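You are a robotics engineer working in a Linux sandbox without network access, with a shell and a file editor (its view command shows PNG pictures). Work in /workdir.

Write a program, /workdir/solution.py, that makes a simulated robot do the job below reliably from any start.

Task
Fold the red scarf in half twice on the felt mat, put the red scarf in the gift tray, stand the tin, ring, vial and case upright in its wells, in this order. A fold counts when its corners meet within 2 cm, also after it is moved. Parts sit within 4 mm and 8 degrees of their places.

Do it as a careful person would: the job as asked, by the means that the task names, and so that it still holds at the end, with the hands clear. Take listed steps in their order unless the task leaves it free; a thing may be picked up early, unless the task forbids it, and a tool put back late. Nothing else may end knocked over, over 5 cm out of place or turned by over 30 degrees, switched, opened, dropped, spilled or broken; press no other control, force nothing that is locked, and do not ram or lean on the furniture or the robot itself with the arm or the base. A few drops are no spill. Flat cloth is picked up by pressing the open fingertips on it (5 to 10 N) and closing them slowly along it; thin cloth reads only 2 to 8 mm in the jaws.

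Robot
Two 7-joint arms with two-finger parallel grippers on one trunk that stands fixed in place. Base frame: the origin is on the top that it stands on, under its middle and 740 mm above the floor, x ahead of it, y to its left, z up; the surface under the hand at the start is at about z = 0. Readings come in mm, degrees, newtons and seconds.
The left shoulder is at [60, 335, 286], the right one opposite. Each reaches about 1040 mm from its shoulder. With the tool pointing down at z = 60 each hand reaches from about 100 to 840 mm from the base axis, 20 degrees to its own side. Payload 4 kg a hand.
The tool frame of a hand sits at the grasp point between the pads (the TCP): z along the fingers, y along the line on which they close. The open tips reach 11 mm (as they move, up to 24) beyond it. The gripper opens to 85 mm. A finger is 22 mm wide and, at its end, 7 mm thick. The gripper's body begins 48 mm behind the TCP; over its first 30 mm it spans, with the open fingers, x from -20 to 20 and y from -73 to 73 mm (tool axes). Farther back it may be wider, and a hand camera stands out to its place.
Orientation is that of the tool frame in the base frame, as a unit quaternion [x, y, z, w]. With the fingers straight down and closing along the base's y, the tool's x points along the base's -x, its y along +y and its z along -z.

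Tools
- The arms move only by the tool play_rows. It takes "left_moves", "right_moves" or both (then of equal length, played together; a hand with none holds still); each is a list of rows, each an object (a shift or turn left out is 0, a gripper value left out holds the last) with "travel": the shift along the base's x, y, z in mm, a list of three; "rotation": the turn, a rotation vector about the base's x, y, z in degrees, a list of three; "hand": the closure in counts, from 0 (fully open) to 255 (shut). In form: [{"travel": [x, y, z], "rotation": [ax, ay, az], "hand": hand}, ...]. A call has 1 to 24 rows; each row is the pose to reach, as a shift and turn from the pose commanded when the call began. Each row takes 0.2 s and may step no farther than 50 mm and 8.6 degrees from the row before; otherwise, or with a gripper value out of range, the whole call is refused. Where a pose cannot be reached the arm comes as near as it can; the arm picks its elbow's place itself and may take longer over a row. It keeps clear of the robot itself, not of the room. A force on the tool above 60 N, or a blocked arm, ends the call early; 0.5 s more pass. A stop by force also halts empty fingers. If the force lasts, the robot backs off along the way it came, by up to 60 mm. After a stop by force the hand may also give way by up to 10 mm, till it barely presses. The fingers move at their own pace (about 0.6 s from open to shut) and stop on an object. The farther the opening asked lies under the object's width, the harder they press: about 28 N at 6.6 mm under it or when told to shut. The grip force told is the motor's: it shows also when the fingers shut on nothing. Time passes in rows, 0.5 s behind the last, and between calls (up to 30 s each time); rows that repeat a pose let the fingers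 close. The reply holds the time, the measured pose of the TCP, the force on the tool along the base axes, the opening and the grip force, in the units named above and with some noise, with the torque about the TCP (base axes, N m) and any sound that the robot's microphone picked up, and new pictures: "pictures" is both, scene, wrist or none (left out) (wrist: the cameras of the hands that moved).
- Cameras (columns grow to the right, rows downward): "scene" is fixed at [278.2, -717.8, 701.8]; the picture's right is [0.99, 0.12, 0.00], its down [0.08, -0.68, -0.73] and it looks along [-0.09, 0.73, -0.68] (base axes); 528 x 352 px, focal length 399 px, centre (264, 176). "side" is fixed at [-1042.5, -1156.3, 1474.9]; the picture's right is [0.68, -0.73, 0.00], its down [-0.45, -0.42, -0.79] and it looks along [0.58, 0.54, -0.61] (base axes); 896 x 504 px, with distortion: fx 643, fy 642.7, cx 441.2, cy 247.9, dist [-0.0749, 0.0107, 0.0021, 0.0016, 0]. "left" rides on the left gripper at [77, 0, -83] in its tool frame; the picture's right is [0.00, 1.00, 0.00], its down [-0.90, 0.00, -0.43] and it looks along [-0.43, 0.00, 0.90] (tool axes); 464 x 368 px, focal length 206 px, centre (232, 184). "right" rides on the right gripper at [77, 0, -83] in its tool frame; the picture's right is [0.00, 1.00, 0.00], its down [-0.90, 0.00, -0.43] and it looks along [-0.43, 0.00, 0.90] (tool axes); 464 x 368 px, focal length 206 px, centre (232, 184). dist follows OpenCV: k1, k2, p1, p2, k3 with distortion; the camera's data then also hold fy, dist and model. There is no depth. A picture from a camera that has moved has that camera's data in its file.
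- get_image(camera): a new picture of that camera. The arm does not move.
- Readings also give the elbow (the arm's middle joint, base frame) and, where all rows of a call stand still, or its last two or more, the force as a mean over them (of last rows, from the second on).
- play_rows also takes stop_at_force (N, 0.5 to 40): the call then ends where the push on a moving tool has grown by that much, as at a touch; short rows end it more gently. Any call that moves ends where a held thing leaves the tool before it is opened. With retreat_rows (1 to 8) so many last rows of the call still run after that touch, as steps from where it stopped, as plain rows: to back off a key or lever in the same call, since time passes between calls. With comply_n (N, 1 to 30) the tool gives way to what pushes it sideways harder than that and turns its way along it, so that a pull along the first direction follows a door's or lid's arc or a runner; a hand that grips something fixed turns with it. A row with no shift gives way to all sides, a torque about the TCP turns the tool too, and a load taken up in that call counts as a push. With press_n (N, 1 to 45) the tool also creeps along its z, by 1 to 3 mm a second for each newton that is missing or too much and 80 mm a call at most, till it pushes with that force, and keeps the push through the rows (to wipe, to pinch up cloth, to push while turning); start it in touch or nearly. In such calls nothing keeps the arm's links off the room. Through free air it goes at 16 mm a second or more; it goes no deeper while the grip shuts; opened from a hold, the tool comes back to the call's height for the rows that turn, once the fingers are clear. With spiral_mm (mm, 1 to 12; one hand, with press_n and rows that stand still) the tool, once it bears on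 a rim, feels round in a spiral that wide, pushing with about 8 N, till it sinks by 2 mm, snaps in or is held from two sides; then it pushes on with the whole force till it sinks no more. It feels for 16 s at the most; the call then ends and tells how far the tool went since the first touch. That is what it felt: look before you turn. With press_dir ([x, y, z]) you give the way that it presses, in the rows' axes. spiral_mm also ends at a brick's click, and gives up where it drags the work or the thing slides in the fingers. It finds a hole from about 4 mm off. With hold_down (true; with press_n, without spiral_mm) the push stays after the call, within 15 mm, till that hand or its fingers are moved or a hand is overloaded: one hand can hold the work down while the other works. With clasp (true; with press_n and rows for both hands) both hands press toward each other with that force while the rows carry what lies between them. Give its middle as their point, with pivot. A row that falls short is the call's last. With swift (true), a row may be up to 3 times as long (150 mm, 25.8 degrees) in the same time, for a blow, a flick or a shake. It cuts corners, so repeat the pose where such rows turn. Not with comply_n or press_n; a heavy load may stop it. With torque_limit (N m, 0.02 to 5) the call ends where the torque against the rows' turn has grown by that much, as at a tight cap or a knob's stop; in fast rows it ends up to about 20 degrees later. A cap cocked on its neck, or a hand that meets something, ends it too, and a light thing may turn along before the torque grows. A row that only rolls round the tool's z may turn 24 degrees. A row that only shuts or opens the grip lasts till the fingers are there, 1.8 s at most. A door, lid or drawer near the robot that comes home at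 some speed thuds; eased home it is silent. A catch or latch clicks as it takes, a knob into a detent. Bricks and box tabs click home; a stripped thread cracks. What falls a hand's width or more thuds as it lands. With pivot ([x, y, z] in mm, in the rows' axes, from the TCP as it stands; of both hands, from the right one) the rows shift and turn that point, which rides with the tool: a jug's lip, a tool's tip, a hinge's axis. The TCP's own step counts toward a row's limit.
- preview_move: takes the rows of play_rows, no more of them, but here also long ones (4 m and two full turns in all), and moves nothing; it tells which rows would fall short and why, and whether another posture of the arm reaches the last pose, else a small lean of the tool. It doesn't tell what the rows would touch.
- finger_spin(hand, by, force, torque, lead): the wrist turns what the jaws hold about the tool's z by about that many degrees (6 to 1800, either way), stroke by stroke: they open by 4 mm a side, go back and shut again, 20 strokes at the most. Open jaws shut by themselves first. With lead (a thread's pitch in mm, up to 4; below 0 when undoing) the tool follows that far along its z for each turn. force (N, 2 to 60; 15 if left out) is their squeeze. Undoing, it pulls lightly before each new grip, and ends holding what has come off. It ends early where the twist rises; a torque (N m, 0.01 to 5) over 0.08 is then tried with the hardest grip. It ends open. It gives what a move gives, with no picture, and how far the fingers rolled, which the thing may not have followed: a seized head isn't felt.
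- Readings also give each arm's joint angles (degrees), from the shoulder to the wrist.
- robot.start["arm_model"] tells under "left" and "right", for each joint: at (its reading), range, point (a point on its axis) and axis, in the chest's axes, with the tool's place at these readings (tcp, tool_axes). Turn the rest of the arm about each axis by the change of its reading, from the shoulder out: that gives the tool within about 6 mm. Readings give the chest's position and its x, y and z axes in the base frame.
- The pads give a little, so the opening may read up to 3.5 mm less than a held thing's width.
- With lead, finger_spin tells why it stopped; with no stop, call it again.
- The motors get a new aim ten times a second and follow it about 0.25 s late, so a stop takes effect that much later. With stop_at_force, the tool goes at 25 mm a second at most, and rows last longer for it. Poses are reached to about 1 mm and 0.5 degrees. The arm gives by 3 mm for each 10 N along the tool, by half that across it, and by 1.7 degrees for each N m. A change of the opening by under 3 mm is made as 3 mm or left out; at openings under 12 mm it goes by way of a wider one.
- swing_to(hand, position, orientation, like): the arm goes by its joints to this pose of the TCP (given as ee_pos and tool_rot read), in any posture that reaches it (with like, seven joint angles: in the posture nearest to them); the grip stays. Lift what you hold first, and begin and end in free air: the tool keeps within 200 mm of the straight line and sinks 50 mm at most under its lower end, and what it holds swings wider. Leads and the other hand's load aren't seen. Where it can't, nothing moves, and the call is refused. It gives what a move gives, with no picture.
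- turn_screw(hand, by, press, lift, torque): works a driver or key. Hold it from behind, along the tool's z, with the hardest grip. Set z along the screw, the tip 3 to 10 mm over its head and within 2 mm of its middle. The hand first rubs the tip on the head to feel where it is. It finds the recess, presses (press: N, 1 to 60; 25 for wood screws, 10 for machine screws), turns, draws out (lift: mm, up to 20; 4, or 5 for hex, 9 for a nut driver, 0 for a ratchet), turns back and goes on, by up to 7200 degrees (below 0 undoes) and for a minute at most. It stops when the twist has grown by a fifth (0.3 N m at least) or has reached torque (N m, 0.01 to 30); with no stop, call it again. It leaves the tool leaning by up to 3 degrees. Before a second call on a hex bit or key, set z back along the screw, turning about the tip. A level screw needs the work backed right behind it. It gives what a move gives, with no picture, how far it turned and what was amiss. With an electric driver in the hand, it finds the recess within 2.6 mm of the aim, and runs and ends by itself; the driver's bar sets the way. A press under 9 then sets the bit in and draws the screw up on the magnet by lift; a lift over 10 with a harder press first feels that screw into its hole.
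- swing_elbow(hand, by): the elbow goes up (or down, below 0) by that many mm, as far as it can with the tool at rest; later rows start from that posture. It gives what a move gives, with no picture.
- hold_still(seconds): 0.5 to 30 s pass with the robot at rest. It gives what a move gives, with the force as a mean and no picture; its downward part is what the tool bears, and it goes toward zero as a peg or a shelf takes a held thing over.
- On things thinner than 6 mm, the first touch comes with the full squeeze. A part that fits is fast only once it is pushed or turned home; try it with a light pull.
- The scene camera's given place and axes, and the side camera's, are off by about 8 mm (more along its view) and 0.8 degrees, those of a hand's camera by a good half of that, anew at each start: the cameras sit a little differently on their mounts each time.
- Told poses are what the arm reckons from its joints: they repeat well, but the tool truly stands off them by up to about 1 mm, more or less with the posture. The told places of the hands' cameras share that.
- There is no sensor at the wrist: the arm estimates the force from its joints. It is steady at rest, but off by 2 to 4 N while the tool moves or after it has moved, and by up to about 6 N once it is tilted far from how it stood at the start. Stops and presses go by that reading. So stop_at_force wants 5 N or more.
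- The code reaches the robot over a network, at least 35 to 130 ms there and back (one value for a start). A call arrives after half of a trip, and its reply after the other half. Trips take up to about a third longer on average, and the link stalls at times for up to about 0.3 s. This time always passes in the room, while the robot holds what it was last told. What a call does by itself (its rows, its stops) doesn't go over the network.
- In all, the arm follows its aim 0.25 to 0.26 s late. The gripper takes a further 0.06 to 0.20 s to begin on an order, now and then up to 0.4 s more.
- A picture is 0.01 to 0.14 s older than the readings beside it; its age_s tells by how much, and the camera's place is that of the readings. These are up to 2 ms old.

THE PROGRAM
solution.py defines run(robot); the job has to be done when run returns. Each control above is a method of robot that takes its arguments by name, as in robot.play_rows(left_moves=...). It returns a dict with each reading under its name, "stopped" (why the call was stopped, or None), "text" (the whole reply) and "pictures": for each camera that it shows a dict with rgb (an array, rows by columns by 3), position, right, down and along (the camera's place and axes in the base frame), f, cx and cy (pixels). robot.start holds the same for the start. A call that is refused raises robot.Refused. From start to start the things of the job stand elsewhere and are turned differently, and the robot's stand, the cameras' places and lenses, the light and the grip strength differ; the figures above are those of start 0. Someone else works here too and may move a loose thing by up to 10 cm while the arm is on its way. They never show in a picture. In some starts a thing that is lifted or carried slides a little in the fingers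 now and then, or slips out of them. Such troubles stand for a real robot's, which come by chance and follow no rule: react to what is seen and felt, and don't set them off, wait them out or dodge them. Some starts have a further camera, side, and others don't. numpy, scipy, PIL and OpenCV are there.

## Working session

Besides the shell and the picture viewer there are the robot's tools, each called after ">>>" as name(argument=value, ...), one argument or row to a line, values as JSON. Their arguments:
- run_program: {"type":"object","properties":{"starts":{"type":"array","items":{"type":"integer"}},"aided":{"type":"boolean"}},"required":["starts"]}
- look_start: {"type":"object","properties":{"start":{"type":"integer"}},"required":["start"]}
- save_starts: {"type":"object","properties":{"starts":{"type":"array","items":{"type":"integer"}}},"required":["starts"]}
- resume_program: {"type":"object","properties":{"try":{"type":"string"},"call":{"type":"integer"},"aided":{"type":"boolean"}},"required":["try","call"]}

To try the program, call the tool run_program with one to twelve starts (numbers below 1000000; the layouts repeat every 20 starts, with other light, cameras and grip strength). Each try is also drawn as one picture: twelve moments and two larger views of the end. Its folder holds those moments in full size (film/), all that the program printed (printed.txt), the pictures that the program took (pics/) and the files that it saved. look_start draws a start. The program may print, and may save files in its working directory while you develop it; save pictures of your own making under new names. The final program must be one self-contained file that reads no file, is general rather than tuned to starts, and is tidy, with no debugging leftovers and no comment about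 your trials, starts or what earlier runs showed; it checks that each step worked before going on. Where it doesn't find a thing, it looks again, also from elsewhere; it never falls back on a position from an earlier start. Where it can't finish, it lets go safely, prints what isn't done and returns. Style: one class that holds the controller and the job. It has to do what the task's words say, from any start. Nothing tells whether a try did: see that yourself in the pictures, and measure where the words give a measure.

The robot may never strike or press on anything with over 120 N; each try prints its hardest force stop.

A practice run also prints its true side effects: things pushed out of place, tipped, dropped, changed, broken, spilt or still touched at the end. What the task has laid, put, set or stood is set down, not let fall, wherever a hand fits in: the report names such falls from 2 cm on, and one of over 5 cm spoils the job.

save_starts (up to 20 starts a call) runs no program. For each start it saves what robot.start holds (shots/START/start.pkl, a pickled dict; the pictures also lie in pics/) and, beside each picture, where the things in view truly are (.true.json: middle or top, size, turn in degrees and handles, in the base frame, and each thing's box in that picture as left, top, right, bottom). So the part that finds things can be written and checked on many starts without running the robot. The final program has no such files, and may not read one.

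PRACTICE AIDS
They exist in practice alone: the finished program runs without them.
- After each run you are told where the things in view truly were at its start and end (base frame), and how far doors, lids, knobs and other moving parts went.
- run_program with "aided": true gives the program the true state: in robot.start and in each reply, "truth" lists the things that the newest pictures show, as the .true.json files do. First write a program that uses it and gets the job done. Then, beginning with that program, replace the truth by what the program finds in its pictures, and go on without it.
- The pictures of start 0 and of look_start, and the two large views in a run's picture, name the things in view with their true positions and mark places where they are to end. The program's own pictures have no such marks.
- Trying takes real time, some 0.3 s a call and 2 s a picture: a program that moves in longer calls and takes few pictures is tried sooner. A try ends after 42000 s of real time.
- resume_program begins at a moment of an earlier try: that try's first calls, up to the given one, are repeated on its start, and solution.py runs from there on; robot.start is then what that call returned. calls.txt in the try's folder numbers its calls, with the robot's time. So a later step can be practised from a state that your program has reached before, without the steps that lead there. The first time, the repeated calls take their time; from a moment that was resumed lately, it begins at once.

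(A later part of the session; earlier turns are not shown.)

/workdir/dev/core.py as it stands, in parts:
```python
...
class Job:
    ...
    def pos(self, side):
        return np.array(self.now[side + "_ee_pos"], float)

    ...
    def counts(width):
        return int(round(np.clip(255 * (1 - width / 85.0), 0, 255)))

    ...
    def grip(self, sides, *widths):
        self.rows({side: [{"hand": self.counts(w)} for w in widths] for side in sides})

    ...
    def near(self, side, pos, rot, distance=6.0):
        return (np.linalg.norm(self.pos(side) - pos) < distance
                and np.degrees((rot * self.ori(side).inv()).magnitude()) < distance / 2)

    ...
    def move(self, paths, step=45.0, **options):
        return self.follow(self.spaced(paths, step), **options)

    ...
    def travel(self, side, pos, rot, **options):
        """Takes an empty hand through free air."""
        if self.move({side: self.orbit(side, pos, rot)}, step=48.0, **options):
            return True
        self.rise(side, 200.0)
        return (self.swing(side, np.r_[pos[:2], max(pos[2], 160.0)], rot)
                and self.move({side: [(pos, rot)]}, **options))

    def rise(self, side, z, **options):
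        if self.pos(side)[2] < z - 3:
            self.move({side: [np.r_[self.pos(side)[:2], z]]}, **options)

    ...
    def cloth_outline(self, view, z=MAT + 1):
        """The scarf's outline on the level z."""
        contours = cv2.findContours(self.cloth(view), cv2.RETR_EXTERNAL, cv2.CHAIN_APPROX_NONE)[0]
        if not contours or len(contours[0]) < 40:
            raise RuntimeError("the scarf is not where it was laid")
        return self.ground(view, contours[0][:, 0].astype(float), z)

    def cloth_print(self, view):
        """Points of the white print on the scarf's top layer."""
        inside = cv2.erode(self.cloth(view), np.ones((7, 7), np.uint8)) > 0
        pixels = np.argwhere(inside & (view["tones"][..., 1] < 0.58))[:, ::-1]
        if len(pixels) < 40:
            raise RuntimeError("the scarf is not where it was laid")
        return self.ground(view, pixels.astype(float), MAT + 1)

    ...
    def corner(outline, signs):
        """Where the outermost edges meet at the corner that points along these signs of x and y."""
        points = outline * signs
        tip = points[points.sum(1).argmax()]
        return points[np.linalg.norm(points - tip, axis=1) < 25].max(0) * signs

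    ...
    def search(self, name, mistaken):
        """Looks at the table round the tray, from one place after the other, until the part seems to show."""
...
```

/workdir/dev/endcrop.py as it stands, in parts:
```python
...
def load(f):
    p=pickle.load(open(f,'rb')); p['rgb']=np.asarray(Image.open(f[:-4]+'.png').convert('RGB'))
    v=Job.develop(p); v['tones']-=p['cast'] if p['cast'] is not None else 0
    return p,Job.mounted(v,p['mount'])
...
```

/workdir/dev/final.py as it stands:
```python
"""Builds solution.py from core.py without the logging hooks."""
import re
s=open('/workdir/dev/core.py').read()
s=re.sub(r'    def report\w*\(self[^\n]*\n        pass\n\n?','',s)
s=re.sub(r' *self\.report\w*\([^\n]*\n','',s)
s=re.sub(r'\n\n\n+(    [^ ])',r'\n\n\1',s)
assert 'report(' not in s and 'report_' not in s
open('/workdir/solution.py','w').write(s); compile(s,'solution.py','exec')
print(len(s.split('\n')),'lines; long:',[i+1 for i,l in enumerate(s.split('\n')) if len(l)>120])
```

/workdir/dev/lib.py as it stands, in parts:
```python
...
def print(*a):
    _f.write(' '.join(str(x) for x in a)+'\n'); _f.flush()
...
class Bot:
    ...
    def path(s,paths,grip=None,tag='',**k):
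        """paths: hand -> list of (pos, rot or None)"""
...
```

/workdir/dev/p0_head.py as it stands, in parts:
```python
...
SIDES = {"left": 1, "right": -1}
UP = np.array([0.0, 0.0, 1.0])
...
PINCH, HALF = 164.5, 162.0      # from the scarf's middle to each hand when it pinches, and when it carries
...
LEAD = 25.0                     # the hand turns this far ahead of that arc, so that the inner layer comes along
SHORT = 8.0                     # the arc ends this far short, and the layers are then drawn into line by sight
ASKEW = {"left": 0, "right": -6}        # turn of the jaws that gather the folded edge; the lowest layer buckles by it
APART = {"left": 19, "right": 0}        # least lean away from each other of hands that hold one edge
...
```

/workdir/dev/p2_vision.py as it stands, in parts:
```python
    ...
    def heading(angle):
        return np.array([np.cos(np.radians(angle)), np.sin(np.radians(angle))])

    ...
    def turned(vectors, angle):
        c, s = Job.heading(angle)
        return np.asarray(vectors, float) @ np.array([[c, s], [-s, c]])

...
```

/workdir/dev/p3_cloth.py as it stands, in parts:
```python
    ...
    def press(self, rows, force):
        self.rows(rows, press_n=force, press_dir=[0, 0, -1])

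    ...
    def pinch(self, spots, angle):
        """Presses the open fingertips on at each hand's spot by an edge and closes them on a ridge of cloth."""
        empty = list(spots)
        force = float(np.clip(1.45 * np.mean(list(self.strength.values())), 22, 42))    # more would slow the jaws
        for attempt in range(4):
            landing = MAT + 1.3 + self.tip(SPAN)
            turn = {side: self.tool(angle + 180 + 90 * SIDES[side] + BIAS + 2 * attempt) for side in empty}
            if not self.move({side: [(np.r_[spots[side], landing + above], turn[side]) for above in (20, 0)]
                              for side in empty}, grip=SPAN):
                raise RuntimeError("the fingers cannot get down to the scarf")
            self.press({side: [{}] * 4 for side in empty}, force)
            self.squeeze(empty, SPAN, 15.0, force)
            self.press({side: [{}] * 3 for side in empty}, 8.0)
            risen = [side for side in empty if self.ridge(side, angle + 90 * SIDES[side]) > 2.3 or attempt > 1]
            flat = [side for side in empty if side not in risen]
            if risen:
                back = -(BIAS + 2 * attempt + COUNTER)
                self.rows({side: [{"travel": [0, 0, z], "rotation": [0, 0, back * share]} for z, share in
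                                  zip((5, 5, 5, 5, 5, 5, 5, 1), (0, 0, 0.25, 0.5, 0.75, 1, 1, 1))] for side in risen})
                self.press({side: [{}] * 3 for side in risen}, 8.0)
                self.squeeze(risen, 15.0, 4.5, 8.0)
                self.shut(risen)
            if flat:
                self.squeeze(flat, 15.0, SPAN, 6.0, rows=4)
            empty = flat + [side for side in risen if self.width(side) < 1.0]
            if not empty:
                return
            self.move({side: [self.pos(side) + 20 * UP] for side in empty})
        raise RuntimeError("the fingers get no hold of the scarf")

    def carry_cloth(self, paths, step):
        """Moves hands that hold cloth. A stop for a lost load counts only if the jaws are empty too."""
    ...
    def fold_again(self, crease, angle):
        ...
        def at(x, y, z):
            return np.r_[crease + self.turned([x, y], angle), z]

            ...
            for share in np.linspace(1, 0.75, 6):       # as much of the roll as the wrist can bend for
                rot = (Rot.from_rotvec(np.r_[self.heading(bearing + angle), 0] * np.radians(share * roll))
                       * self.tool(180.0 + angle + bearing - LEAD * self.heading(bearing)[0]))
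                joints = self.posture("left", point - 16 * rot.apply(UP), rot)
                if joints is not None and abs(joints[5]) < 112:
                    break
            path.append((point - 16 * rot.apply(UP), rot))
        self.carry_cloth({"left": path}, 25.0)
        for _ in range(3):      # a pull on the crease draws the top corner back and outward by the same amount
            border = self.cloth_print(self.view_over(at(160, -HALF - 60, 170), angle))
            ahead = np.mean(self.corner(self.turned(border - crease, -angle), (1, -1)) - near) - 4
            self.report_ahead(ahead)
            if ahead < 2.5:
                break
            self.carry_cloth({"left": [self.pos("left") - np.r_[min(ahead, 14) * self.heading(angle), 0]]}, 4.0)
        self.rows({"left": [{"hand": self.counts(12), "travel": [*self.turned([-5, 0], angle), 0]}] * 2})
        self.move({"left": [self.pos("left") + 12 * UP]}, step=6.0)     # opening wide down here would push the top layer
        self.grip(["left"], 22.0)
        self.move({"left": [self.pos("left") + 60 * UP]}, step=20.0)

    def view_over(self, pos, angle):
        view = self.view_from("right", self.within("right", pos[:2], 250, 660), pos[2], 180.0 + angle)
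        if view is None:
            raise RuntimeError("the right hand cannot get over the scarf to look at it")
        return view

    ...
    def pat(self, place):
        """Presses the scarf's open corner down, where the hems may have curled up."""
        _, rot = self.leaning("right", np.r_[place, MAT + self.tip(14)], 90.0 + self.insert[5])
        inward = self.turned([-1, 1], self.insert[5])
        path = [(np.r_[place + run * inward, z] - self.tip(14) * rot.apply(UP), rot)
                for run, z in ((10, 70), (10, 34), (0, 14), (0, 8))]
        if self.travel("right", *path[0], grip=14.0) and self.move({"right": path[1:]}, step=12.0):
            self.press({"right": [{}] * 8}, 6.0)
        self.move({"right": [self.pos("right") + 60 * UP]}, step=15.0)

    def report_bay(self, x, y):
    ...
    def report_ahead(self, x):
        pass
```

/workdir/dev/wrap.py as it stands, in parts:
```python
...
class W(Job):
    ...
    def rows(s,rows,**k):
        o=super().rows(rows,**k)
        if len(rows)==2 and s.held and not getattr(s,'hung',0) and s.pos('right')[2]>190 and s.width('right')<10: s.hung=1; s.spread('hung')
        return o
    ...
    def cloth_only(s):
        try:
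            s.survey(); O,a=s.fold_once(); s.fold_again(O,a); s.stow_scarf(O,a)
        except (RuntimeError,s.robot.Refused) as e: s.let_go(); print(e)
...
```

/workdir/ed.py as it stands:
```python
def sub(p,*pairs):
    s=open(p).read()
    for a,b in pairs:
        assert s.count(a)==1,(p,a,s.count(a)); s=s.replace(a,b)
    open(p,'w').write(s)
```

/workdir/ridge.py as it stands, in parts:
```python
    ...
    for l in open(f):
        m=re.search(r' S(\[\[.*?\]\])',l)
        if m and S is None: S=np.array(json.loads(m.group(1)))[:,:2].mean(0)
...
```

```bash
cd /workdir && ls *.py *.sh; cat ahead.py; cat pairs.py; cat stand2.py; ls runs 2>/dev/null | tail -5; ls -d */ | head -30
```

```text
ahead.py
an.py
cl.sh
cs.py
ed.py
flipv.py
lab.py
lg.py
pairs.py
pl.sh
pred.py
reg.py
ridge.py
sheet.py
slips.py
solution.py
sp.py
stand.py
stand2.py
tbl.py
tr.py
tr.sh
import sys,glob,re,json,pickle,numpy as np
sys.path.insert(0,'dev'); from endcrop import *
j=Job.__new__(Job); M=[]
for r in sys.argv[1:]:
  for d in sorted(glob.glob(f'runs/{r}_start*')):
    fs=sorted(glob.glob(d+'/v*fold_again_right.pkl')); D={}; n=0
    for l in open(d+'/log.txt'):
        m=re.search(r'^R (flip|laid|ahead).*?(\[\[.*?\]\]) z (\S+) max (\d+)',l)
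        if m:
            C=np.array(json.loads(m.group(2))); C=np.c_[C-C[2],json.loads(m.group(3))]
            if m.group(1)=='ahead': D['ahead']=C; a=l.split()[2]; n+=1
            else: D.setdefault(m.group(1),C)
    if 'laid' not in D: continue
    p,v=load(fs[0]); near=j.corner(j.cloth_outline(v),(1,-1)); T=np.array(p['truth']['red scarf']['own_corners'])
    p,v=load(fs[-1]); pr=j.corner(j.cloth_print(v),(1,-1)); U=np.array(p['truth']['red scarf']['own_corners'])
    f2=sorted(glob.glob(d+'/v*crease_ends_right.pkl'))[0]; p2,v2=load(f2); pr2=j.corner(j.cloth_print(v2),(1,-1))
    top=lambda C:((C[0]+C[3])/2)[:2]
    print(d[5:].replace('start',''),f'n{n} a{a} near-C2',np.round(near-T[2,:2]),'C2 moved',U[2,:2]-T[2,:2],'pr-near',np.round(pr-near),'after',np.round(pr2-near),'top',top(D['ahead']),top(D['flip']),top(D['laid']),'C1',D['laid'][1,:2],'z',D['laid'][0,2])
    M.append([n,*(pr-near),*(pr2-near),*top(D['ahead']),*top(D['flip']),*top(D['laid'])])
M=np.array(M); np.set_printoptions(precision=2,suppress=True,linewidth=150); print(M.mean(0)); print(M.std(0)); print(np.corrcoef(M.T)[-2:])
"""C1-C2 | C0-C3 | C3-C2 by stage"""
import sys,glob,re,json,numpy as np
A={}
for f in sorted(glob.glob(f'runs/{sys.argv[1]}_start*/log.txt'),key=lambda f:int(re.findall(r'start(\d+)',f)[0])):
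    st=int(re.findall(r'start(\d+)',f)[0]); row=[[],[],[]]; ex=''; mx=''
    for l in open(f):
        if not l.startswith('R '): continue
        w=l.split()
        if w[1]=='var': ex+=f' s{float(w[2]):.0f}'
        if w[1]=='ridge' and float(w[3])<=2.3: ex+=' '+w[2][0]+'!'
        if w[1]=='lay1': ex+=' '+w[4]+w[5]
        if w[1]=='FAIL': mx+=' FAIL '+l[20:].strip()
        m=re.search(r'(\[\[.*?\]\]) z (\S+) max (\d+)',l)
        if m:
            C=np.array(json.loads(m.group(1))); D=[C[1]-C[2],C[0]-C[3],C[3]-C[2]]
            for r,d in zip(row,D): r.append(f'{d[0]},{d[1]}')
            A.setdefault((st%int((sys.argv[2:]or[1])[0]),w[1]),[]).append(np.ravel(D))
            z=json.loads(m.group(2))
            mx+=(f' a{w[2]}:' if w[1]=='ahead' else ' ')+f'{m.group(3)}'+(f'(z{int(np.argmax(z))}={max(z)})' if max(z)>9 else '')
    print(st,ex,'|',' | '.join(' '.join(r) for r in row),'|',mx)
for k,v in sorted(A.items(),key=lambda kv:kv[0][0]): print(k,np.median(v,0).round(1).tolist())
import sys,glob,re,json,numpy as np
R=[]
for r in sys.argv[1:]:
  for f in sorted(glob.glob(f'runs/{r}_start*/log.txt')):
    st=int(re.findall(r'start(\d+)',f)[0]); D={}; ah=[]
    for l in open(f):
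        if l.startswith('R var'): s=float(l.split()[2])
        m=re.search(r'^R (flip|laid|tray|ahead|hung).*?(\[\[.*?\]\]) z (\S+) max (\d+)',l)
        if m:
            C=np.array(json.loads(m.group(2))); C=np.c_[C-C[2],json.loads(m.group(3))]; D.setdefault(m.group(1),(C,int(m.group(4))))
            if m.group(1)=='ahead': ah.append(l.split()[2])
    L=D.get('laid',D.get('tray'))
    if L and 'flip' in D:
        F=D['flip'][0]; C=L[0]; h=D.get('hung',(np.zeros((4,3),int),))[0]
        R.append((C[0,0]+C[3,0],f'{r}_{st} s{s:.0f} a{",".join(ah)} flip {F[0].tolist()}{F[3].tolist()} hung z{h[:,2].tolist()} laid {C[0].tolist()}{C[3].tolist()} C1{C[1].tolist()} ={L[1]}'.replace(', ',',')))
for r in sorted(R): print(r[1])
221_start327
221_start328
221_start329
221_start349
221_start369
dev/
pics/
runs/
shots/
start0/
```

```bash
cd /workdir && python3 ahead.py 218 219 220 221; python3 stand2.py 218 219 220 221
```

```text
220_329 s17 a6,2 flip [-3,0,17][-7,0,12] hung z[93,67,69,89] laid [-11,-8,16][-15,-4,12] C1[2,4,4] =21
218_306 s34 a9,1 flip [6,11,6][-28,48,12] hung z[0,0,0,0] laid [2,4,4][-25,24,18] C1[-2,4,4] =36
221_328 s24 a9,3,0 flip [1,0,5][-9,-2,5] hung z[59,52,52,66] laid [-3,-1,12][-12,-3,11] C1[0,5,4] =16
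221_349 s33 a12,3,0 flip [3,6,8][-8,4,10] hung z[58,44,51,66] laid [-1,3,16][-11,-1,15] C1[7,12,4] =25
218_297 s30 a16,-1 flip [2,-8,4][-9,-10,4] hung z[0,0,0,0] laid [-3,-6,11][-7,-5,6] C1[1,6,4] =14
221_326 s36 a9,2 flip [4,5,4][-4,3,5] hung z[66,51,54,65] laid [-5,1,11][-5,2,11] C1[0,6,5] =9
218_290 s18 a15,1 flip [2,7,13][4,9,7] hung z[0,0,0,0] laid [-3,4,14][-2,6,7] C1[-3,3,4] =10
218_301 s24 a15,-0 flip [8,8,10][-9,6,13] hung z[0,0,0,0] laid [10,14,14][-15,8,15] C1[10,9,4] =27
220_1023 s17 a8,1 flip [6,7,5][-1,9,4] hung z[75,63,74,79] laid [2,6,6][-6,6,5] C1[8,12,5] =15
221_258 s18 a10,2 flip [4,7,4][4,8,4] hung z[66,53,57,65] laid [0,3,19][-1,5,17] C1[6,9,4] =17
218_315 s35 a10,0 flip [0,-10,4][0,-4,4] hung z[0,0,0,0] laid [2,-10,12][-2,-7,12] C1[6,14,8] =25
220_1020 s19 a9,2 flip [4,7,17][4,8,9] hung z[89,65,80,85] laid [-1,4,19][1,8,12] C1[16,13,4] =24
220_1026 s34 a5,1 flip [6,-1,4][2,1,4] hung z[68,56,62,72] laid [2,0,6][-2,2,5] C1[5,9,4] =10
218_307 s20 a12,1 flip [7,7,5][1,3,4] hung z[0,0,0,0] laid [1,6,7][2,4,6] C1[-2,12,4] =12
220_1031 s34 a8,1 flip [7,5,7][-2,1,8] hung z[67,60,63,72] laid [5,6,12][-2,5,11] C1[5,8,4] =10
218_300 s14 a6,-1 flip [5,4,4][2,7,4] hung z[0,0,0,0] laid [3,2,5][2,7,5] C1[2,6,4] =7
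221_1020 s19 a2 flip [7,4,8][2,6,7] hung z[64,51,61,65] laid [4,4,12][2,10,12] C1[7,17,5] =18
221_322 s30 a3,1 flip [8,4,10][8,15,11] hung z[54,47,52,55] laid [5,9,6][1,19,9] C1[4,9,4] =20
220_339 s27 a1 flip [9,4,4][6,7,4] hung z[62,53,62,63] laid [6,5,5][2,6,5] C1[9,10,4] =13
218_303 s17 a10,1 flip [7,2,5][4,13,8] hung z[0,0,0,0] laid [7,4,7][3,9,8] C1[3,7,4] =10
220_1028 s25 a3,1 flip [9,4,4][10,8,3] hung z[63,60,64,64] laid [9,9,5][2,7,5] C1[5,9,4] =13
218_296 s26 a7,0 flip [9,5,3][1,2,4] hung z[0,0,0,0] laid [9,6,16][3,4,15] C1[-1,6,4] =16
220_335 s21 a2 flip [8,5,4][4,5,4] hung z[65,61,65,66] laid [10,7,5][2,5,5] C1[4,8,4] =11
221_324 s19 a8,1 flip [8,6,5][3,6,4] hung z[56,53,52,52] laid [7,6,7][5,6,5] C1[-1,7,4] =9
221_259 s31 a7,2 flip [7,3,4][0,2,4] hung z[58,52,59,60] laid [12,9,11][2,4,5] C1[9,11,4] =16
221_369 s29 a5,2 flip [10,7,4][8,7,4] hung z[45,50,50,46] laid [11,8,9][6,6,6] C1[-1,4,5] =14
220_1029 s24 a-0 flip [9,3,8][9,6,8] hung z[63,61,68,64] laid [12,4,15][6,4,12] C1[6,8,5] =15
218_282 s20 a4,-0 flip [5,-1,4][0,-1,4] hung z[0,0,0,0] laid [12,5,5][7,5,5] C1[10,10,4] =14
221_323 s32 a3,0 flip [11,7,4][11,11,3] hung z[51,57,57,56] laid [13,8,5][6,9,5] C1[-2,3,4] =16
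221_327 s17 a-2 flip [13,-2,4][11,2,3] hung z[50,55,58,56] laid [14,2,5][5,0,5] C1[1,6,4] =14
218_298 s32 a14,-0 flip [13,9,4][7,6,4] hung z[0,0,0,0] laid [13,9,4][7,6,4] C1[-5,4,3] =19
218_272 s18 a1 flip [12,2,4][8,2,4] hung z[0,0,0,0] laid [13,2,4][9,4,4] C1[3,8,4] =13
220_332 s18 a-1 flip [12,-4,4][10,0,4] hung z[66,64,70,70] laid [15,1,4][7,3,5] C1[6,7,4] =15
220_338 s29 a2 flip [13,8,4][13,13,3] hung z[63,70,63,54] laid [10,9,11][13,13,10] C1[-3,10,4] =19
221_329 s17 a1 flip [18,6,4][17,8,3] hung z[47,65,64,44] laid [25,12,5][24,13,4] C1[1,7,4] =28Traceback (most recent call last):
  File "/workdir/ahead.py", line 14, in <module>
    p,v=load(fs[0]); near=j.corner(j.cloth_outline(v),(1,-1)); T=np.array(p['truth']['red scarf']['own_corners'])
             ~~^^^
IndexError: list index out of range
```

```bash
cd /workdir && sed -i "s/    if 'laid' not in D: continue/    if 'laid' not in D or not fs: continue/" ahead.py && python3 ahead.py 220 221; df -h /workdir | tail -1
```

```text
220_1020 n2 a2 near-C2 [ 2. -0.] C2 moved [4. 2.] pr-near [-9. 21.] after [-5. 22.] top [3.  6.5] [4.  7.5] [0. 6.] C1 [16 13] z 19
220_1023 n2 a1 near-C2 [2. 2.] C2 moved [3. 3.] pr-near [-11.  21.] after [-9. 21.] top [2. 8.] [2.5 8. ] [-2.  6.] C1 [ 8 12] z 6
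220_1026 n2 a1 near-C2 [-2.  0.] C2 moved [2. 4.] pr-near [-7. 17.] after [-7. 17.] top [5.5 1.5] [4. 0.] [0. 1.] C1 [5 9] z 6
220_1028 n2 a1 near-C2 [-2.  0.] C2 moved [2. 5.] pr-near [-9. 19.] after [-5. 21.] top [8. 6.] [9.5 6. ] [5.5 8. ] C1 [5 9] z 5
220_1029 n1 a-0 near-C2 [-1. -1.] C2 moved [3. 5.] pr-near [-9. 17.] after [-5. 18.] top [7.5 3. ] [9.  4.5] [9. 4.] C1 [6 8] z 15
220_1031 n2 a1 near-C2 [-2.  0.] C2 moved [3. 6.] pr-near [-11.  21.] after [-6. 21.] top [0. 3.] [2.5 3. ] [1.5 5.5] C1 [5 8] z 12
220_329 n2 a2 near-C2 [-2. -2.] C2 moved [4. 5.] pr-near [-11.  22.] after [-11.  20.] top [-2.5  3. ] [-5.  0.] [-13.  -6.] C1 [2 4] z 16
220_332 n1 a-1 near-C2 [-2.  0.] C2 moved [2. 6.] pr-near [-7. 13.] after [-2. 12.] top [ 8. -3.] [11. -2.] [11.  2.] C1 [6 7] z 4
220_335 n1 a2 near-C2 [-0.  1.] C2 moved [3. 7.] pr-near [-9. 21.] after [-5. 23.] top [4.5 4.5] [6. 5.] [6. 6.] C1 [4 8] z 5
220_338 n1 a2 near-C2 [0. 2.] C2 moved [0. 3.] pr-near [-10.  22.] after [-4. 22.] top [8.5 8.5] [13.  10.5] [11.5 11. ] C1 [-3 10] z 11
220_339 n1 a1 near-C2 [0. 0.] C2 moved [3. 7.] pr-near [-11.  22.] after [-6. 23.] top [6.5 5.5] [7.5 5.5] [4.  5.5] C1 [ 9 10] z 5
221_1020 n1 a2 near-C2 [-0. -1.] C2 moved [3. 4.] pr-near [-9. 21.] after [-7. 21.] top [4.  5.5] [4.5 5. ] [3. 7.] C1 [ 7 17] z 12
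221_258 n2 a2 near-C2 [-1. -1.] C2 moved [2. 2.] pr-near [-9. 22.] after [-8. 21.] top [5.5 8. ] [4.  7.5] [-0.5  4. ] C1 [6 9] z 19
221_259 n2 a2 near-C2 [-1.  0.] C2 moved [2. 7.] pr-near [-10.  22.] after [-8. 21.] top [1.5 1. ] [3.5 2.5] [7.  6.5] C1 [ 9 11] z 11
221_322 n2 a1 near-C2 [ 2. -1.] C2 moved [2. 4.] pr-near [-11.  21.] after [-7. 20.] top [8. 9.] [8.  9.5] [ 3. 14.] C1 [4 9] z 6
221_323 n2 a0 near-C2 [1. 1.] C2 moved [3. 6.] pr-near [-11.  19.] after [-4. 23.] top [7. 7.] [11.  9.] [9.5 8.5] C1 [-2  3] z 5
221_324 n2 a1 near-C2 [-1.  0.] C2 moved [0. 5.] pr-near [-10.  21.] after [-7. 22.] top [4.5 4.5] [5.5 6. ] [6. 6.] C1 [-1  7] z 7
221_326 n2 a2 near-C2 [-1.  2.] C2 moved [2. 8.] pr-near [-12.  24.] after [-10.  24.] top [0. 4.] [0. 4.] [-5.   1.5] C1 [0 6] z 11
221_327 n1 a-2 near-C2 [-2.  1.] C2 moved [2. 6.] pr-near [-8. 13.] after [-1. 15.] top [ 9. -2.] [12.  0.] [9.5 1. ] C1 [1 6] z 5
221_328 n3 a0 near-C2 [-3. -1.] C2 moved [5. 6.] pr-near [-11.  20.] after [-8. 20.] top [-5. -1.] [-4. -1.] [-7.5 -2. ] C1 [0 5] z 12
221_329 n1 a1 near-C2 [-2. -1.] C2 moved [-1.  3.] pr-near [-7. 17.] after [-1. 18.] top [11.5  4. ] [17.5  7. ] [24.5 12.5] C1 [1 7] z 5
221_349 n3 a0 near-C2 [-0.  0.] C2 moved [1. 6.] pr-near [-17.  25.] after [-12.  24.] top [-3.  4.] [-2.5  5. ] [-6.  1.] C1 [ 7 12] z 16
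221_369 n2 a2 near-C2 [-0. -0.] C2 moved [2. 5.] pr-near [-9. 21.] after [-6. 22.] top [7.  5.5] [9. 7.] [8.5 7. ] C1 [-1  4] z 9
[ 1.74 -9.91 20.05 -6.42 20.38  4.39  4.17  5.76  4.76  3.72  5.04]
[0.61 2.05 2.97 2.86 2.76 4.19 3.17 5.43 3.42 7.65 4.43]
[[-0.65  0.57 -0.53  0.86 -0.32  0.85 -0.01  0.95  0.29  1.    0.68]
 [-0.32  0.19  0.02  0.45  0.22  0.64  0.61  0.69  0.78  0.68  1.  ]]
/dev/vda        252G   13G   69G  16% /
```

```bash
cd /workdir && grep -n "fold_again\|^R seen\|^R ahead\|^R lay1\|^R flip" runs/221_start329/log.txt | cut -c1-260; ls runs/218_start300 | head -30; cat dev/endcrop.py | head -40
```

```text
49:R lay1 [158,148,160,162] d [-4,-1] [-12,-1]
50:[43 fold_again ] r6 t=96.1 r[332.2,-139.6,36.6] F[1,0,1] w25.5 g0 q[23,34,-15,128,23,21,-148] S[[490,201,3],[482,-159,3],[493,-158,3],[494,202,4]] top24 op0.5
51:[44 fold_again ] r5 t=97.1 r[326.6,-139.1,109.5] F[1,0,1] w25.5 g0 q[18,23,-23,124,15,35,-141]
52:[45 fold_again ] r15 t=100.2 r[483.1,-76.4,239.6] F[1,1,0] w85.0 g0 q[4,36,-48,81,27,75,-53]
53:[46 fold_again ] r5 t=101.0 r[483.0,-76.8,239.7] F[1,1,0] w85.0 g0 q[4,36,-48,81,27,75,-53]
54:R seen [161.2,176.1] [159.1,-181.5] shift [7.9,-12.3]
55:[47 fold_again ] r16 t=103.9 r[441.9,-440.0,240.1] F[2,1,-2] w85.0 g0 q[-55,25,-54,99,22,67,-6]
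56:[48 fold_again ] r31 t=109.4 l[470.7,-55.4,140.4] F[0,-2,-1] w1.8 g20 q[53,60,-17,53,42,96,-24] S[[548,12,3],[486,-154,3],[497,-153,3],[536,-2,3]] top136 op0.3
57:[49 fold_again ] r21 t=112.4 l[348.1,-139.8,39.1] F[2,0,0] w1.8 g21 q[38,56,-39,82,40,56,3] S[[503,-153,5],[485,-154,3],[492,-155,4],[504,-149,4]] top35 op0.25
58:[50 fold_again ] r13 t=114.5 r[492.0,-198.4,170.8] F[1,0,0] w85.0 g0 q[-13,36,-47,96,29,61,-43]
59:[51 fold_again ] r5 t=115.3 r[491.5,-198.7,170.4] F[0,-1,1] w85.0 g0 q[-13,36,-47,96,29,61,-42]
60:R ahead 1 [[7,0],[-11,-1],[-4,-2],[8,4]] z [5,3,4,4] max 20 top 35 op 0.25
61:[52 fold_again ] r6 t=116.5 l[343.2,-139.9,38.4] F[1,0,-2] w11.5 g0 q[38,56,-39,83,40,55,2] S[[505,-151,5],[485,-154,3],[492,-155,4],[506,-148,4]] top36 op0.25
62:[53 fold_again ] r4 t=117.5 l[343.9,-139.5,50.9] F[0,0,-1] w11.5 g0 q[38,55,-40,82,39,57,3] S[[510,-149,4],[485,-154,3],[492,-155,4],[509,-147,3]] top36 op0.26
63:[54 fold_again ] r2 t=118.5 l[343.8,-139.5,50.6] F[0,0,-1] w21.7 g0 q[38,55,-40,82,39,57,3]
64:[55 fold_again ] r1 t=119.7 l[343.9,-139.7,111.0] F[-1,-3,-2] w21.7 g0 q[37,50,-42,80,35,63,6]
69:R flip [-23,123] [[11,2],[-14,-3],[-7,-4],[10,4]] z [4,3,4,3] max 26 top 36 op 0.26
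calls.txt
film
film.png
log.txt
pics
printed.txt
solution.py
v007_survey_left.pkl
v007_survey_left.png
v008_survey_right.pkl
v008_survey_right.png
v011_study_scarf_left.pkl
v011_study_scarf_left.png
v013_study_scarf_left.pkl
v013_study_scarf_left.png
v015_study_scarf_left.pkl
v015_study_scarf_left.png
v017_study_scarf_left.pkl
v017_study_scarf_left.png
v020_study_scarf_right.pkl
v020_study_scarf_right.png
v022_study_scarf_right.pkl
v022_study_scarf_right.png
v024_study_scarf_right.pkl
v024_study_scarf_right.png
v026_study_scarf_right.pkl
v026_study_scarf_right.png
v034_ridge_left.pkl
v034_ridge_left.png
v035_ridge_right.pkl
import sys,glob,pickle,numpy as np,cv2
sys.path.insert(0,'/workdir/dev')
from core import *
from PIL import Image,ImageDraw
def load(f):
    p=pickle.load(open(f,'rb')); p['rgb']=np.asarray(Image.open(f[:-4]+'.png').convert('RGB'))
    v=Job.develop(p); v['tones']-=p['cast'] if p['cast'] is not None else 0
    return p,Job.mounted(v,p['mount'])
def rect(f,z=8,half=50,px=3,mark=True):
    p,v=load(f); C=np.array(p['truth']['red scarf']['own_corners']); m=C[:,:2].mean(0)+[20,20]
    g=np.arange(-half,half,1/px); X,Y=np.meshgrid(-g,-g,indexing='ij')
    P=Job.project(v,np.dstack([X+m[0],Y+m[1],np.full(X.shape,z)])).astype(np.float32)
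    im=Image.fromarray(cv2.remap(p['rgb'],P[...,0],P[...,1],cv2.INTER_CUBIC)); d=ImageDraw.Draw(im)
    if mark:
      for k,c in enumerate(C):
        q=Job.ground(v,Job.project(v,c[None]),z)[0]-m; u,w=(half-q[1])*px,(half-q[0])*px
        d.ellipse([u-2,w-2,u+2,w+2],fill=['cyan','lime','yellow','blue'][k])
    d.text((2,2),f.split('/')[1][:3]+'_'+f.split('start')[1][:3]+' z'+str(np.round(C[:,2]).astype(int).tolist())+' %d'%max(np.linalg.norm(a-b) for a in C for b in C),fill='black')
    return im
if __name__=='__main__':
    fs=[sorted(glob.glob(d+'/v*'+sys.argv[2]+'_right.pkl'))[int(sys.argv[3])] for r in sys.argv[1].split(',') for d in sorted(glob.glob(f'runs/{r}_start*')) if glob.glob(d+'/v*'+sys.argv[2]+'_right.pkl')]
    ims=[rect(f) for f in fs]; W=Image.new('RGB',(300*4,300*((len(ims)+3)//4)))
    for k,i in enumerate(ims): W.paste(i,(300*(k%4),300*(k//4)))
    W.save('t1.png')
```

```bash
cd /workdir && cat > geo.py <<'E'
import sys,glob,re,json,pickle,numpy as np
sys.path.insert(0,'dev'); from endcrop import *
j=Job.__new__(Job); M=[]; N=[]
for r in sys.argv[1:]:
  for d in sorted(glob.glob(f'runs/{r}_start*')):
    fs=sorted(glob.glob(d+'/v*fold_again_right.pkl')); D={}; n=0; hand=None; H=[]; TOP=[]; lay=None
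    for l in open(d+'/log.txt'):
        m=re.search(r'fold_again \].* l(\[.*?\]) F',l)
        if m: hand=np.array(json.loads(m.group(1)))
        m=re.search(r' S(\[\[.*?\]\])',l)
        if m: S=np.array(json.loads(m.group(1)))
        if l.startswith('R lay1'): lay=json.loads(l.split()[2])
        m=re.search(r'^R (flip|laid|ahead).*?(\[\[.*?\]\]) z (\S+) max (\d+)',l)
        if m:
            C=np.array(json.loads(m.group(2))); C=np.c_[C-C[2],json.loads(m.group(3))]
            if m.group(1)=='ahead': D['ahead']=C; n+=1; H.append(hand); TOP.append((S[0]+S[3])/2)
            else: D.setdefault(m.group(1),C)
    if 'laid' not in D or not fs or not n: continue
    p,v=load(fs[0]); o=j.cloth_outline(v); near=j.corner(o,(1,-1)); far=j.corner(o,(1,1))
    p,v=load(fs[-1]); pr=j.corner(j.cloth_print(v),(1,-1))
    top=lambda C:((C[0]+C[3])/2)[:2]
    L=D['laid']
    print(d[5:].replace('start',''),f'n{n}','hand-near',[round(h[0]-near[0]) for h in H],'y',round(H[-1][1]-near[1]),'top-hand',[np.round(t[:2]-h[:2]).astype(int).tolist() for t,h in zip(TOP,H)],'lay',lay,'far-near',round(far[0]-near[0]),'pr',np.round(pr-near),'top',top(D['ahead']),top(L))
    if np.linalg.norm(L[0,:2]-L[3,:2])<20: M.append([n>1,*(H[-1][:2]-near),far[0]-near[0],*(pr-near),*top(L)])
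M=np.array(M,float); np.set_printoptions(precision=2,suppress=True,linewidth=150); print(M.mean(0)); print(M.std(0)); print(np.corrcoef(M.T)[-2:])
for cols in ([0],[1],[4],[1,4],[0,1,4],[0,4],[1,3,4],[0,1,2,3,4,5],[4,5],[0,4,5],[1,4,5]):
    A=np.c_[M[:,cols]-M[:,cols].mean(0),np.ones(len(M))]
    out=[]
    for k in (-2,-1):
        c=np.linalg.lstsq(A,M[:,k],rcond=None)[0]; out+=[c,round(float(np.sqrt(((A@c-M[:,k])**2).sum()/(len(M)-len(cols)-1))),1)]
    print(cols,*out)
E
python3 geo.py 218 220 221
```

```text
220_1020 n2 hand-near [-137, -146] y 17 top-hand [[150, -3], [151, -9]] lay [156, 156, 153, 156] far-near -1 pr [-9. 21.] top [3.  6.5] [0. 6.]
220_1023 n2 hand-near [-141, -148] y 18 top-hand [[153, -2], [152, -9]] lay [156, 160, 158, 158] far-near -3 pr [-11.  21.] top [2. 8.] [-2.  6.]
220_1026 n2 hand-near [-145, -150] y 18 top-hand [[159, -9], [159, -13]] lay [162, 162, 164, 164] far-near -2 pr [-7. 17.] top [5.5 1.5] [0. 1.]
220_1028 n2 hand-near [-142, -145] y 17 top-hand [[157, -5], [157, -7]] lay [157, 161, 163, 162] far-near -3 pr [-9. 19.] top [8. 6.] [5.5 8. ]
220_1029 n1 hand-near [-144] y 18 top-hand [[155, -9]] lay [159, 162, 163, 161] far-near -2 pr [-9. 17.] top [7.5 3. ] [9. 4.]
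220_1031 n2 hand-near [-144, -152] y 20 top-hand [[157, -5], [156, -12]] lay [162, 163, 165, 162] far-near -2 pr [-11.  21.] top [0. 3.] [1.5 5.5]
220_329 n2 hand-near [-137, -143] y 27 top-hand [[147, -14], [146, -18]] lay [160, 144, 148, 158] far-near 11 pr [-11.  22.] top [-2.5  3. ] [-13.  -6.]
220_332 n1 hand-near [-141] y 20 top-hand [[153, -18]] lay [156, 161, 162, 160] far-near -2 pr [-7. 13.] top [ 8. -3.] [11.  2.]
220_335 n1 hand-near [-146] y 21 top-hand [[154, -10]] lay [162, 159, 160, 164] far-near 4 pr [-9. 21.] top [4.5 4.5] [6. 6.]
220_338 n1 hand-near [-145] y 22 top-hand [[153, -12]] lay [161, 145, 158, 164] far-near 6 pr [-10.  22.] top [8.5 8.5] [11.5 11. ]
220_339 n1 hand-near [-146] y 20 top-hand [[155, -8]] lay [162, 162, 163, 163] far-near 0 pr [-11.  22.] top [6.5 5.5] [4.  5.5]
221_1020 n1 hand-near [-145] y 24 top-hand [[152, -14]] lay [159, 160, 160, 162] far-near 2 pr [-9. 21.] top [4.  5.5] [3. 7.]
221_258 n2 hand-near [-139, -148] y 18 top-hand [[157, 2], [157, -7]] lay [159, 158, 156, 158] far-near 0 pr [-9. 22.] top [5.5 8. ] [-0.5  4. ]
221_259 n2 hand-near [-145, -151] y 20 top-hand [[157, -6], [155, -12]] lay [162, 161, 162, 163] far-near 0 pr [-10.  22.] top [1.5 1. ] [7.  6.5]
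221_322 n2 hand-near [-141, -145] y 17 top-hand [[152, -1], [152, -3]] lay [148, 162, 161, 158] far-near -6 pr [-11.  21.] top [8. 9.] [ 3. 14.]
221_323 n2 hand-near [-142, -145] y 22 top-hand [[154, -8], [155, -10]] lay [157, 148, 156, 160] far-near 4 pr [-11.  19.] top [7. 7.] [9.5 8.5]
221_324 n2 hand-near [-143, -150] y 21 top-hand [[157, -4], [156, -12]] lay [161, 147, 157, 163] far-near 5 pr [-10.  21.] top [4.5 4.5] [6. 6.]
221_326 n2 hand-near [-147, -155] y 21 top-hand [[158, -5], [158, -12]] lay [161, 160, 163, 163] far-near 1 pr [-12.  24.] top [0. 4.] [-5.   1.5]
221_327 n1 hand-near [-143] y 18 top-hand [[156, -14]] lay [162, 161, 163, 162] far-near 0 pr [-8. 13.] top [ 9. -2.] [9.5 1. ]
221_328 n3 hand-near [-141, -150, -152] y 19 top-hand [[157, -3], [156, -11], [156, -13]] lay [162, 160, 162, 163] far-near 0 pr [-11.  20.] top [-5. -1.] [-7.5 -2. ]
221_329 n1 hand-near [-143] y 19 top-hand [[155, -11]] lay [158, 148, 160, 162] far-near 2 pr [-7. 17.] top [11.5  4. ] [24.5 12.5]
221_349 n3 hand-near [-143, -154, -158] y 30 top-hand [[156, -8], [156, -19], [156, -21]] lay [163, 146, 147, 164] far-near 16 pr [-17.  25.] top [-3.  4.] [-6.  1.]
221_369 n2 hand-near [-145, -149] y 17 top-hand [[158, -3], [158, -6]] lay [159, 159, 164, 162] far-near -3 pr [-9. 21.] top [7.  5.5] [8.5 7. ]
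[   0.65 -147.33   20.22    1.09   -9.91   20.05    3.72    5.04]
[0.48 4.15 3.2  4.81 2.05 2.97 7.65 4.43]
[[-0.58  0.5  -0.4  -0.26  0.57 -0.53  1.    0.68]
 [-0.18  0.25 -0.4  -0.34  0.19  0.02  0.68  1.  ]]
[0] [-9.35  3.72] 6.5 [-1.66  5.04] 4.6
[1] [0.92 3.72] 6.9 [0.27 5.04] 4.5
[4] [2.15 3.72] 6.6 [0.41 5.04] 4.5
[1, 4] [0.37 1.65 3.72] 6.6 [0.24 0.08 5.04] 4.6
[0, 1, 4] [-6.56 -0.02  1.49  3.72] 6.2 [-0.44  0.21  0.07  5.04] 4.7
[0, 4] [-6.5   1.47  3.72] 6.0 [-1.08  0.3   5.04] 4.6
[1, 3, 4] [0.35 0.06 1.74 3.72] 6.8 [ 0.32 -0.34 -0.46  5.04] 4.5
[0, 1, 2, 3, 4, 5] [-7.41  0.01 -2.    0.99  0.33 -0.36  3.72] 6.0 [-2.61  0.38 -1.13  0.15 -0.48  0.78  5.04] 4.2
[4, 5] [ 1.48 -0.65  3.72] 6.6 [0.9  0.47 5.04] 4.5
[0, 4, 5] [-6.11  1.09 -0.41  3.72] 6.1 [-1.6   0.79  0.54  5.04] 4.6
[1, 4, 5] [ 0.27  1.2  -0.56  3.72] 6.7 [0.34 0.55 0.59 5.04] 4.5
```

```bash
cd /workdir && cat > /tmp/e1.py <<'E'
import sys; sys.path[:0]=['/workdir','/workdir/dev']
from ed import sub
sub('dev/p3_cloth.py',
("angle + 90 * SIDES[side]) > 2.3 or attempt > 1]","angle + 90 * SIDES[side]) > 1.3 or attempt > 1]"),
("""        for _ in range(3):      # a pull on the crease draws the top corner back and outward by the same amount
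            border = self.cloth_print(self.view_over(at(160, -HALF - 60, 170), angle))
            ahead = np.mean(self.corner(self.turned(border - crease, -angle), (1, -1)) - near) - 4
            self.report_ahead(ahead)
            if ahead < 2.5:
                break
            self.carry_cloth({"left": [self.pos("left") - np.r_[min(ahead, 14) * self.heading(angle), 0]]}, 4.0)
""","""        for enough in (-3, 5, 5):       # a pull on the crease takes up slack and draws the top corner back and outward
            border = self.cloth_print(self.view_over(at(160, -HALF - 60, 170), angle))
            ahead = (self.corner(self.turned(border - crease, -angle), (1, -1)) - near - PRINT) @ [0.6, 0.4]
            self.report_ahead(ahead)
            if ahead < enough:
                break
            pull = np.clip(ahead, 2.5, 14) * self.heading(angle)
            self.carry_cloth({"left": [self.pos("left") - np.r_[pull, 0]]}, 4.0)
"""),
("""        self.rows({"left": [{"hand": self.counts(12), "travel": [*self.turned([-5, 0], angle), 0]}] * 2})
        self.move({"left": [self.pos("left") + 12 * UP]}, step=6.0)     # opening wide down here would push the top layer
        self.grip(["left"], 22.0)
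""","""        self.rows({"left": [{"hand": self.counts(12), "travel": [*self.turned([-5, 0], angle), 0]}] * 2})
        self.move({"left": [self.pos("left") + 12 * UP]}, step=6.0)     # opening wide down here would push the cloth
        self.grip(["left"], 22.0)
"""),
("""        if self.travel("right", *path[0], grip=14.0) and self.move({"right": path[1:]}, step=12.0):
            self.press({"right": [{}] * 8}, 6.0)
        self.move({"right": [self.pos("right") + 60 * UP]}, step=15.0)
""","""        if self.travel("right", *path[0], grip=14.0):
            for _ in range(2):
                if self.move({"right": path[1:]}, step=12.0):
                    self.press({"right": [{}] * 12}, 6.0)
                self.move({"right": [self.pos("right") + 20 * UP]}, step=10.0)
        self.rise("right", 130.0)
"""))
sub('dev/p0_head.py',
("SHORT = 8.0                     # the arc ends this far short, and the layers are then drawn into line by sight\n",
"SHORT = 10.0                    # the arc ends this far short, and the layers are then drawn into line by sight\nPRINT = (-10.0, 21.0)           # from the lowest corner to the corner of the top layer's print when they are in line\n"))
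E
python3 /tmp/e1.py && python3 dev/build.py && python3 dev/final.py && cp solution.py dev/final_222.py
cat > solution.py <<'E'
import sys; sys.path.insert(0,'/workdir/dev')
from wrap import *
def run(robot): W(robot).cloth_only()
E
cat dev/p2_vision.py | head -150
```

```text
1165 lines; long: [151, 419]
    # ------------------------------------------------------------------ pictures

    @staticmethod
    def develop(picture):
        """A view: the picture's tones and the camera as the arm tells it."""
        rgb = np.asarray(picture["rgb"], np.float32)
        logs = np.log(cv2.GaussianBlur(rgb, (0, 0), 0.6) + 6)
        return {"tones": np.dstack([logs.mean(2), logs[..., 0] - logs[..., 1], logs[..., 2] - logs[..., 1]]),
                "redness": rgb[..., 0] - rgb[..., 1],
                "told": (np.array(picture["position"], float),
                         np.array([picture[k] for k in ("right", "down", "along")], float).T),
                "f": picture["f"], "centre": np.array([picture["cx"], picture["cy"]]) - 0.5}

    @staticmethod
    def mounted(view, mount):
        """The view with its camera corrected by a shift and a turn on its mount."""
        eye, axes = view["told"]
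        return dict(view, eye=eye + axes @ mount[:3], axes=axes @ Rot.from_rotvec(np.radians(mount[3:])).as_matrix())

    def look(self, side):
        view = self.develop(self.rows({side: [{}]}, pictures="wrist")["pictures"][side])
        if side not in self.cast:
            self.learn_cast(side, view)
        view["tones"] -= self.cast.get(side, 0.0)
        return self.mounted(view, self.mount[side])

    def learn_cast(self, side, view):
        """Takes the colour cast of a camera and the light from the felt round the scarf, once that shows."""
        scarf = self.cloth(view)
        felt = cv2.dilate(scarf, np.ones((25, 25), np.uint8)) > cv2.dilate(scarf, np.ones((9, 9), np.uint8))
        if scarf.sum() > 3000:
            self.cast[side] = (np.median(view["tones"][felt], 0) - FELT) * (RED + BLUE)

    @staticmethod
    def project(view, points):
        local = (points - view["eye"]) @ view["axes"]
        return view["f"] * local[..., :2] / np.maximum(local[..., 2:], 1e-3) + view["centre"]

    @staticmethod
    def ground(view, pixels, z):
        """Where the rays through these pixels meet the level z; rays that do not go down end far away."""
        rays = np.c_[(pixels - view["centre"]) / view["f"], np.ones(len(pixels))] @ view["axes"].T
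        return view["eye"][:2] + rays[:, :2] * (z - view["eye"][2]) / np.minimum(rays[:, 2:], -1e-3)

    @staticmethod
    def sample(image, pixels):
        """Values between the pixels; NaN outside the picture."""
        if image.ndim == 3:
            return np.stack([Job.sample(image[..., k], pixels) for k in range(3)], -1)
        return map_coordinates(image, [pixels[..., 1], pixels[..., 0]], order=1, cval=np.nan)

    @staticmethod
    def heading(angle):
        return np.array([np.cos(np.radians(angle)), np.sin(np.radians(angle))])

    @staticmethod
    def bearing(vector):
        return float(np.degrees(np.arctan2(vector[1], vector[0])))

    @staticmethod
    def turned(vectors, angle):
        c, s = Job.heading(angle)
        return np.asarray(vectors, float) @ np.array([[c, s], [-s, c]])

    # ------------------------------------------------------------------ seeing the scarf

    @staticmethod
    def cloth(view):
        """Mask of the largest red patch, with the dots of its pattern filled."""
        tones = view["tones"]
        red = ((tones[..., 1] > 0.65) & (tones[..., 2] > -0.25)).astype(np.uint8)
        red = cv2.morphologyEx(red, cv2.MORPH_CLOSE, np.ones((9, 9), np.uint8))
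        patches = cv2.findContours(red, cv2.RETR_EXTERNAL, cv2.CHAIN_APPROX_NONE)[0]
        mask = np.zeros_like(red)
        if patches:
            cv2.drawContours(mask, [max(patches, key=cv2.contourArea)], 0, 1, -1)
        return mask

    def hem(self, view):
        """Pixels, to a fraction, at which the scarf borders on the mat."""
        contours = cv2.findContours(self.cloth(view), cv2.RETR_EXTERNAL, cv2.CHAIN_APPROX_NONE)[0]
        if not contours or len(contours[0]) < 40:
            return np.empty((0, 2))
        border = contours[0][:, 0].astype(float)
        along = np.roll(border, -4, 0) - np.roll(border, 4, 0)
        outward = np.c_[-along[:, 1], along[:, 0]] / np.maximum(np.linalg.norm(along, axis=1), 1e-6)[:, None]
        probes = border[:, None] + np.arange(-3, 3.01, 0.5)[:, None] * outward[:, None]
        redness, tones = self.sample(view["redness"], probes), self.sample(view["tones"], probes)
        inner, outer = redness[:, :3].max(1), redness[:, -1]
        on_mat = ((tones[:, -1, 0] > tones[:, 0, 0] - 0.35) & (tones[:, -1, 1] < 0.25) & (tones[:, -1, 2] > -0.35)
                  & (inner - outer > 20))
        share = np.clip((redness - outer[:, None]) / np.maximum(inner - outer, 1)[:, None], 0, 1)
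        return (border + (0.5 * share[:, 3:].sum(1) - 1.75)[:, None] * outward)[on_mat]

    def flat_scarf(self, views):
        """Rough middle and angle of the flat scarf, or None unless all of it shows."""
        points = np.vstack([self.ground(v, self.hem(v), MAT) for v in views]).astype(np.float32)
        if len(points) < 100:
            return None
        middle, size, angle = cv2.minAreaRect(points)
        if np.abs(np.array(size) - SCARF).max() > 30:
            return None
        return np.r_[middle, (angle + 45) % 90 - 45]

    def calibrate(self, views, square):
        """Finds the camera's mount and the scarf's square that agree best with its hem in all views."""
        hems = [self.hem(v)[::2] for v in views]

        def misfit(x):
            points = np.vstack([self.ground(self.mounted(v, x[:6]), h, MAT) for v, h in zip(views, hems)])
            return np.r_[np.abs(self.turned(points - x[6:8], -x[8])).max(1) - x[9] / 2, x[:3] / 5, x[3:6] / 0.5]

        rough = least_squares(misfit, np.r_[np.zeros(6), square, SCARF], loss="soft_l1", f_scale=5)
        fine = least_squares(misfit, rough.x, loss="cauchy", f_scale=0.6)
        errors = np.split(np.abs(fine.fun[:-6]), np.cumsum([len(h) for h in hems])[:-1])
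        return fine.x[:6], fine.x[6:9], max(np.percentile(e, 70) for e in errors if len(e))

    # ------------------------------------------------------------------ seeing rigid things
    # A thing is drawn as edge points: place, direction, and the mix of tones that rises by 1 to the right of it.

    @staticmethod
    def arc(radius, z, rise, middle=(0.0, 0.0), toward=0.0, span=360.0, count=32):
        angles = np.radians(toward + ((np.arange(count) + 0.5) / count - 0.5) * span)
        c, s = np.cos(angles), np.sin(angles)
        return np.c_[middle[0] + radius * c, middle[1] + radius * s, np.full(count, z), -s, c, np.zeros(count),
                     np.tile(rise, (count, 1))]

    @staticmethod
    def stroke(start, end, rise, count=8):
        start, span = np.array(start, float), np.subtract(end, start)
        return np.c_[start + np.linspace(0.14, 0.86, count)[:, None] * span,
                     np.tile(np.r_[span / np.linalg.norm(span), rise], (count, 1))]

    def flanks(self, radius, height, toward, rise):
        """The two sides of an upright cylinder that is seen from this bearing; the tones rise inward."""
        flank = radius * self.heading(toward + 90)
        return np.vstack([self.stroke(np.r_[flank, height], np.r_[flank, 0], rise, 6),
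                          self.stroke(np.r_[-flank, 0], np.r_[-flank, height], rise, 6)])

    def square(self, side, z, rises, middle=(0.0, 0.0)):
        corners = [np.r_[self.heading(90 * k - 45) * side / 2 ** 0.5 + middle, z] for k in range(5)]
        return np.vstack([self.stroke(a, b, rise, 10) for a, b, rise in zip(corners, corners[1:], rises)])

    def drawing(self, name, eye):
        """The edges of a thing, in its own frame, that a camera at eye sees."""
        if name == "tin":
            return np.vstack([self.arc(24.1, 25.0, -BLUE / 0.13 - LIGHT / 0.3), self.arc(20.5, 25.0, -RED / 0.08)])
        near = self.bearing(eye)
        if name == "ring":
            return np.vstack([self.arc(10.55, 26.3, LIGHT / 0.3, count=24), self.flanks(16.2, 25, near, (RED - BLUE) / 0.1),
```

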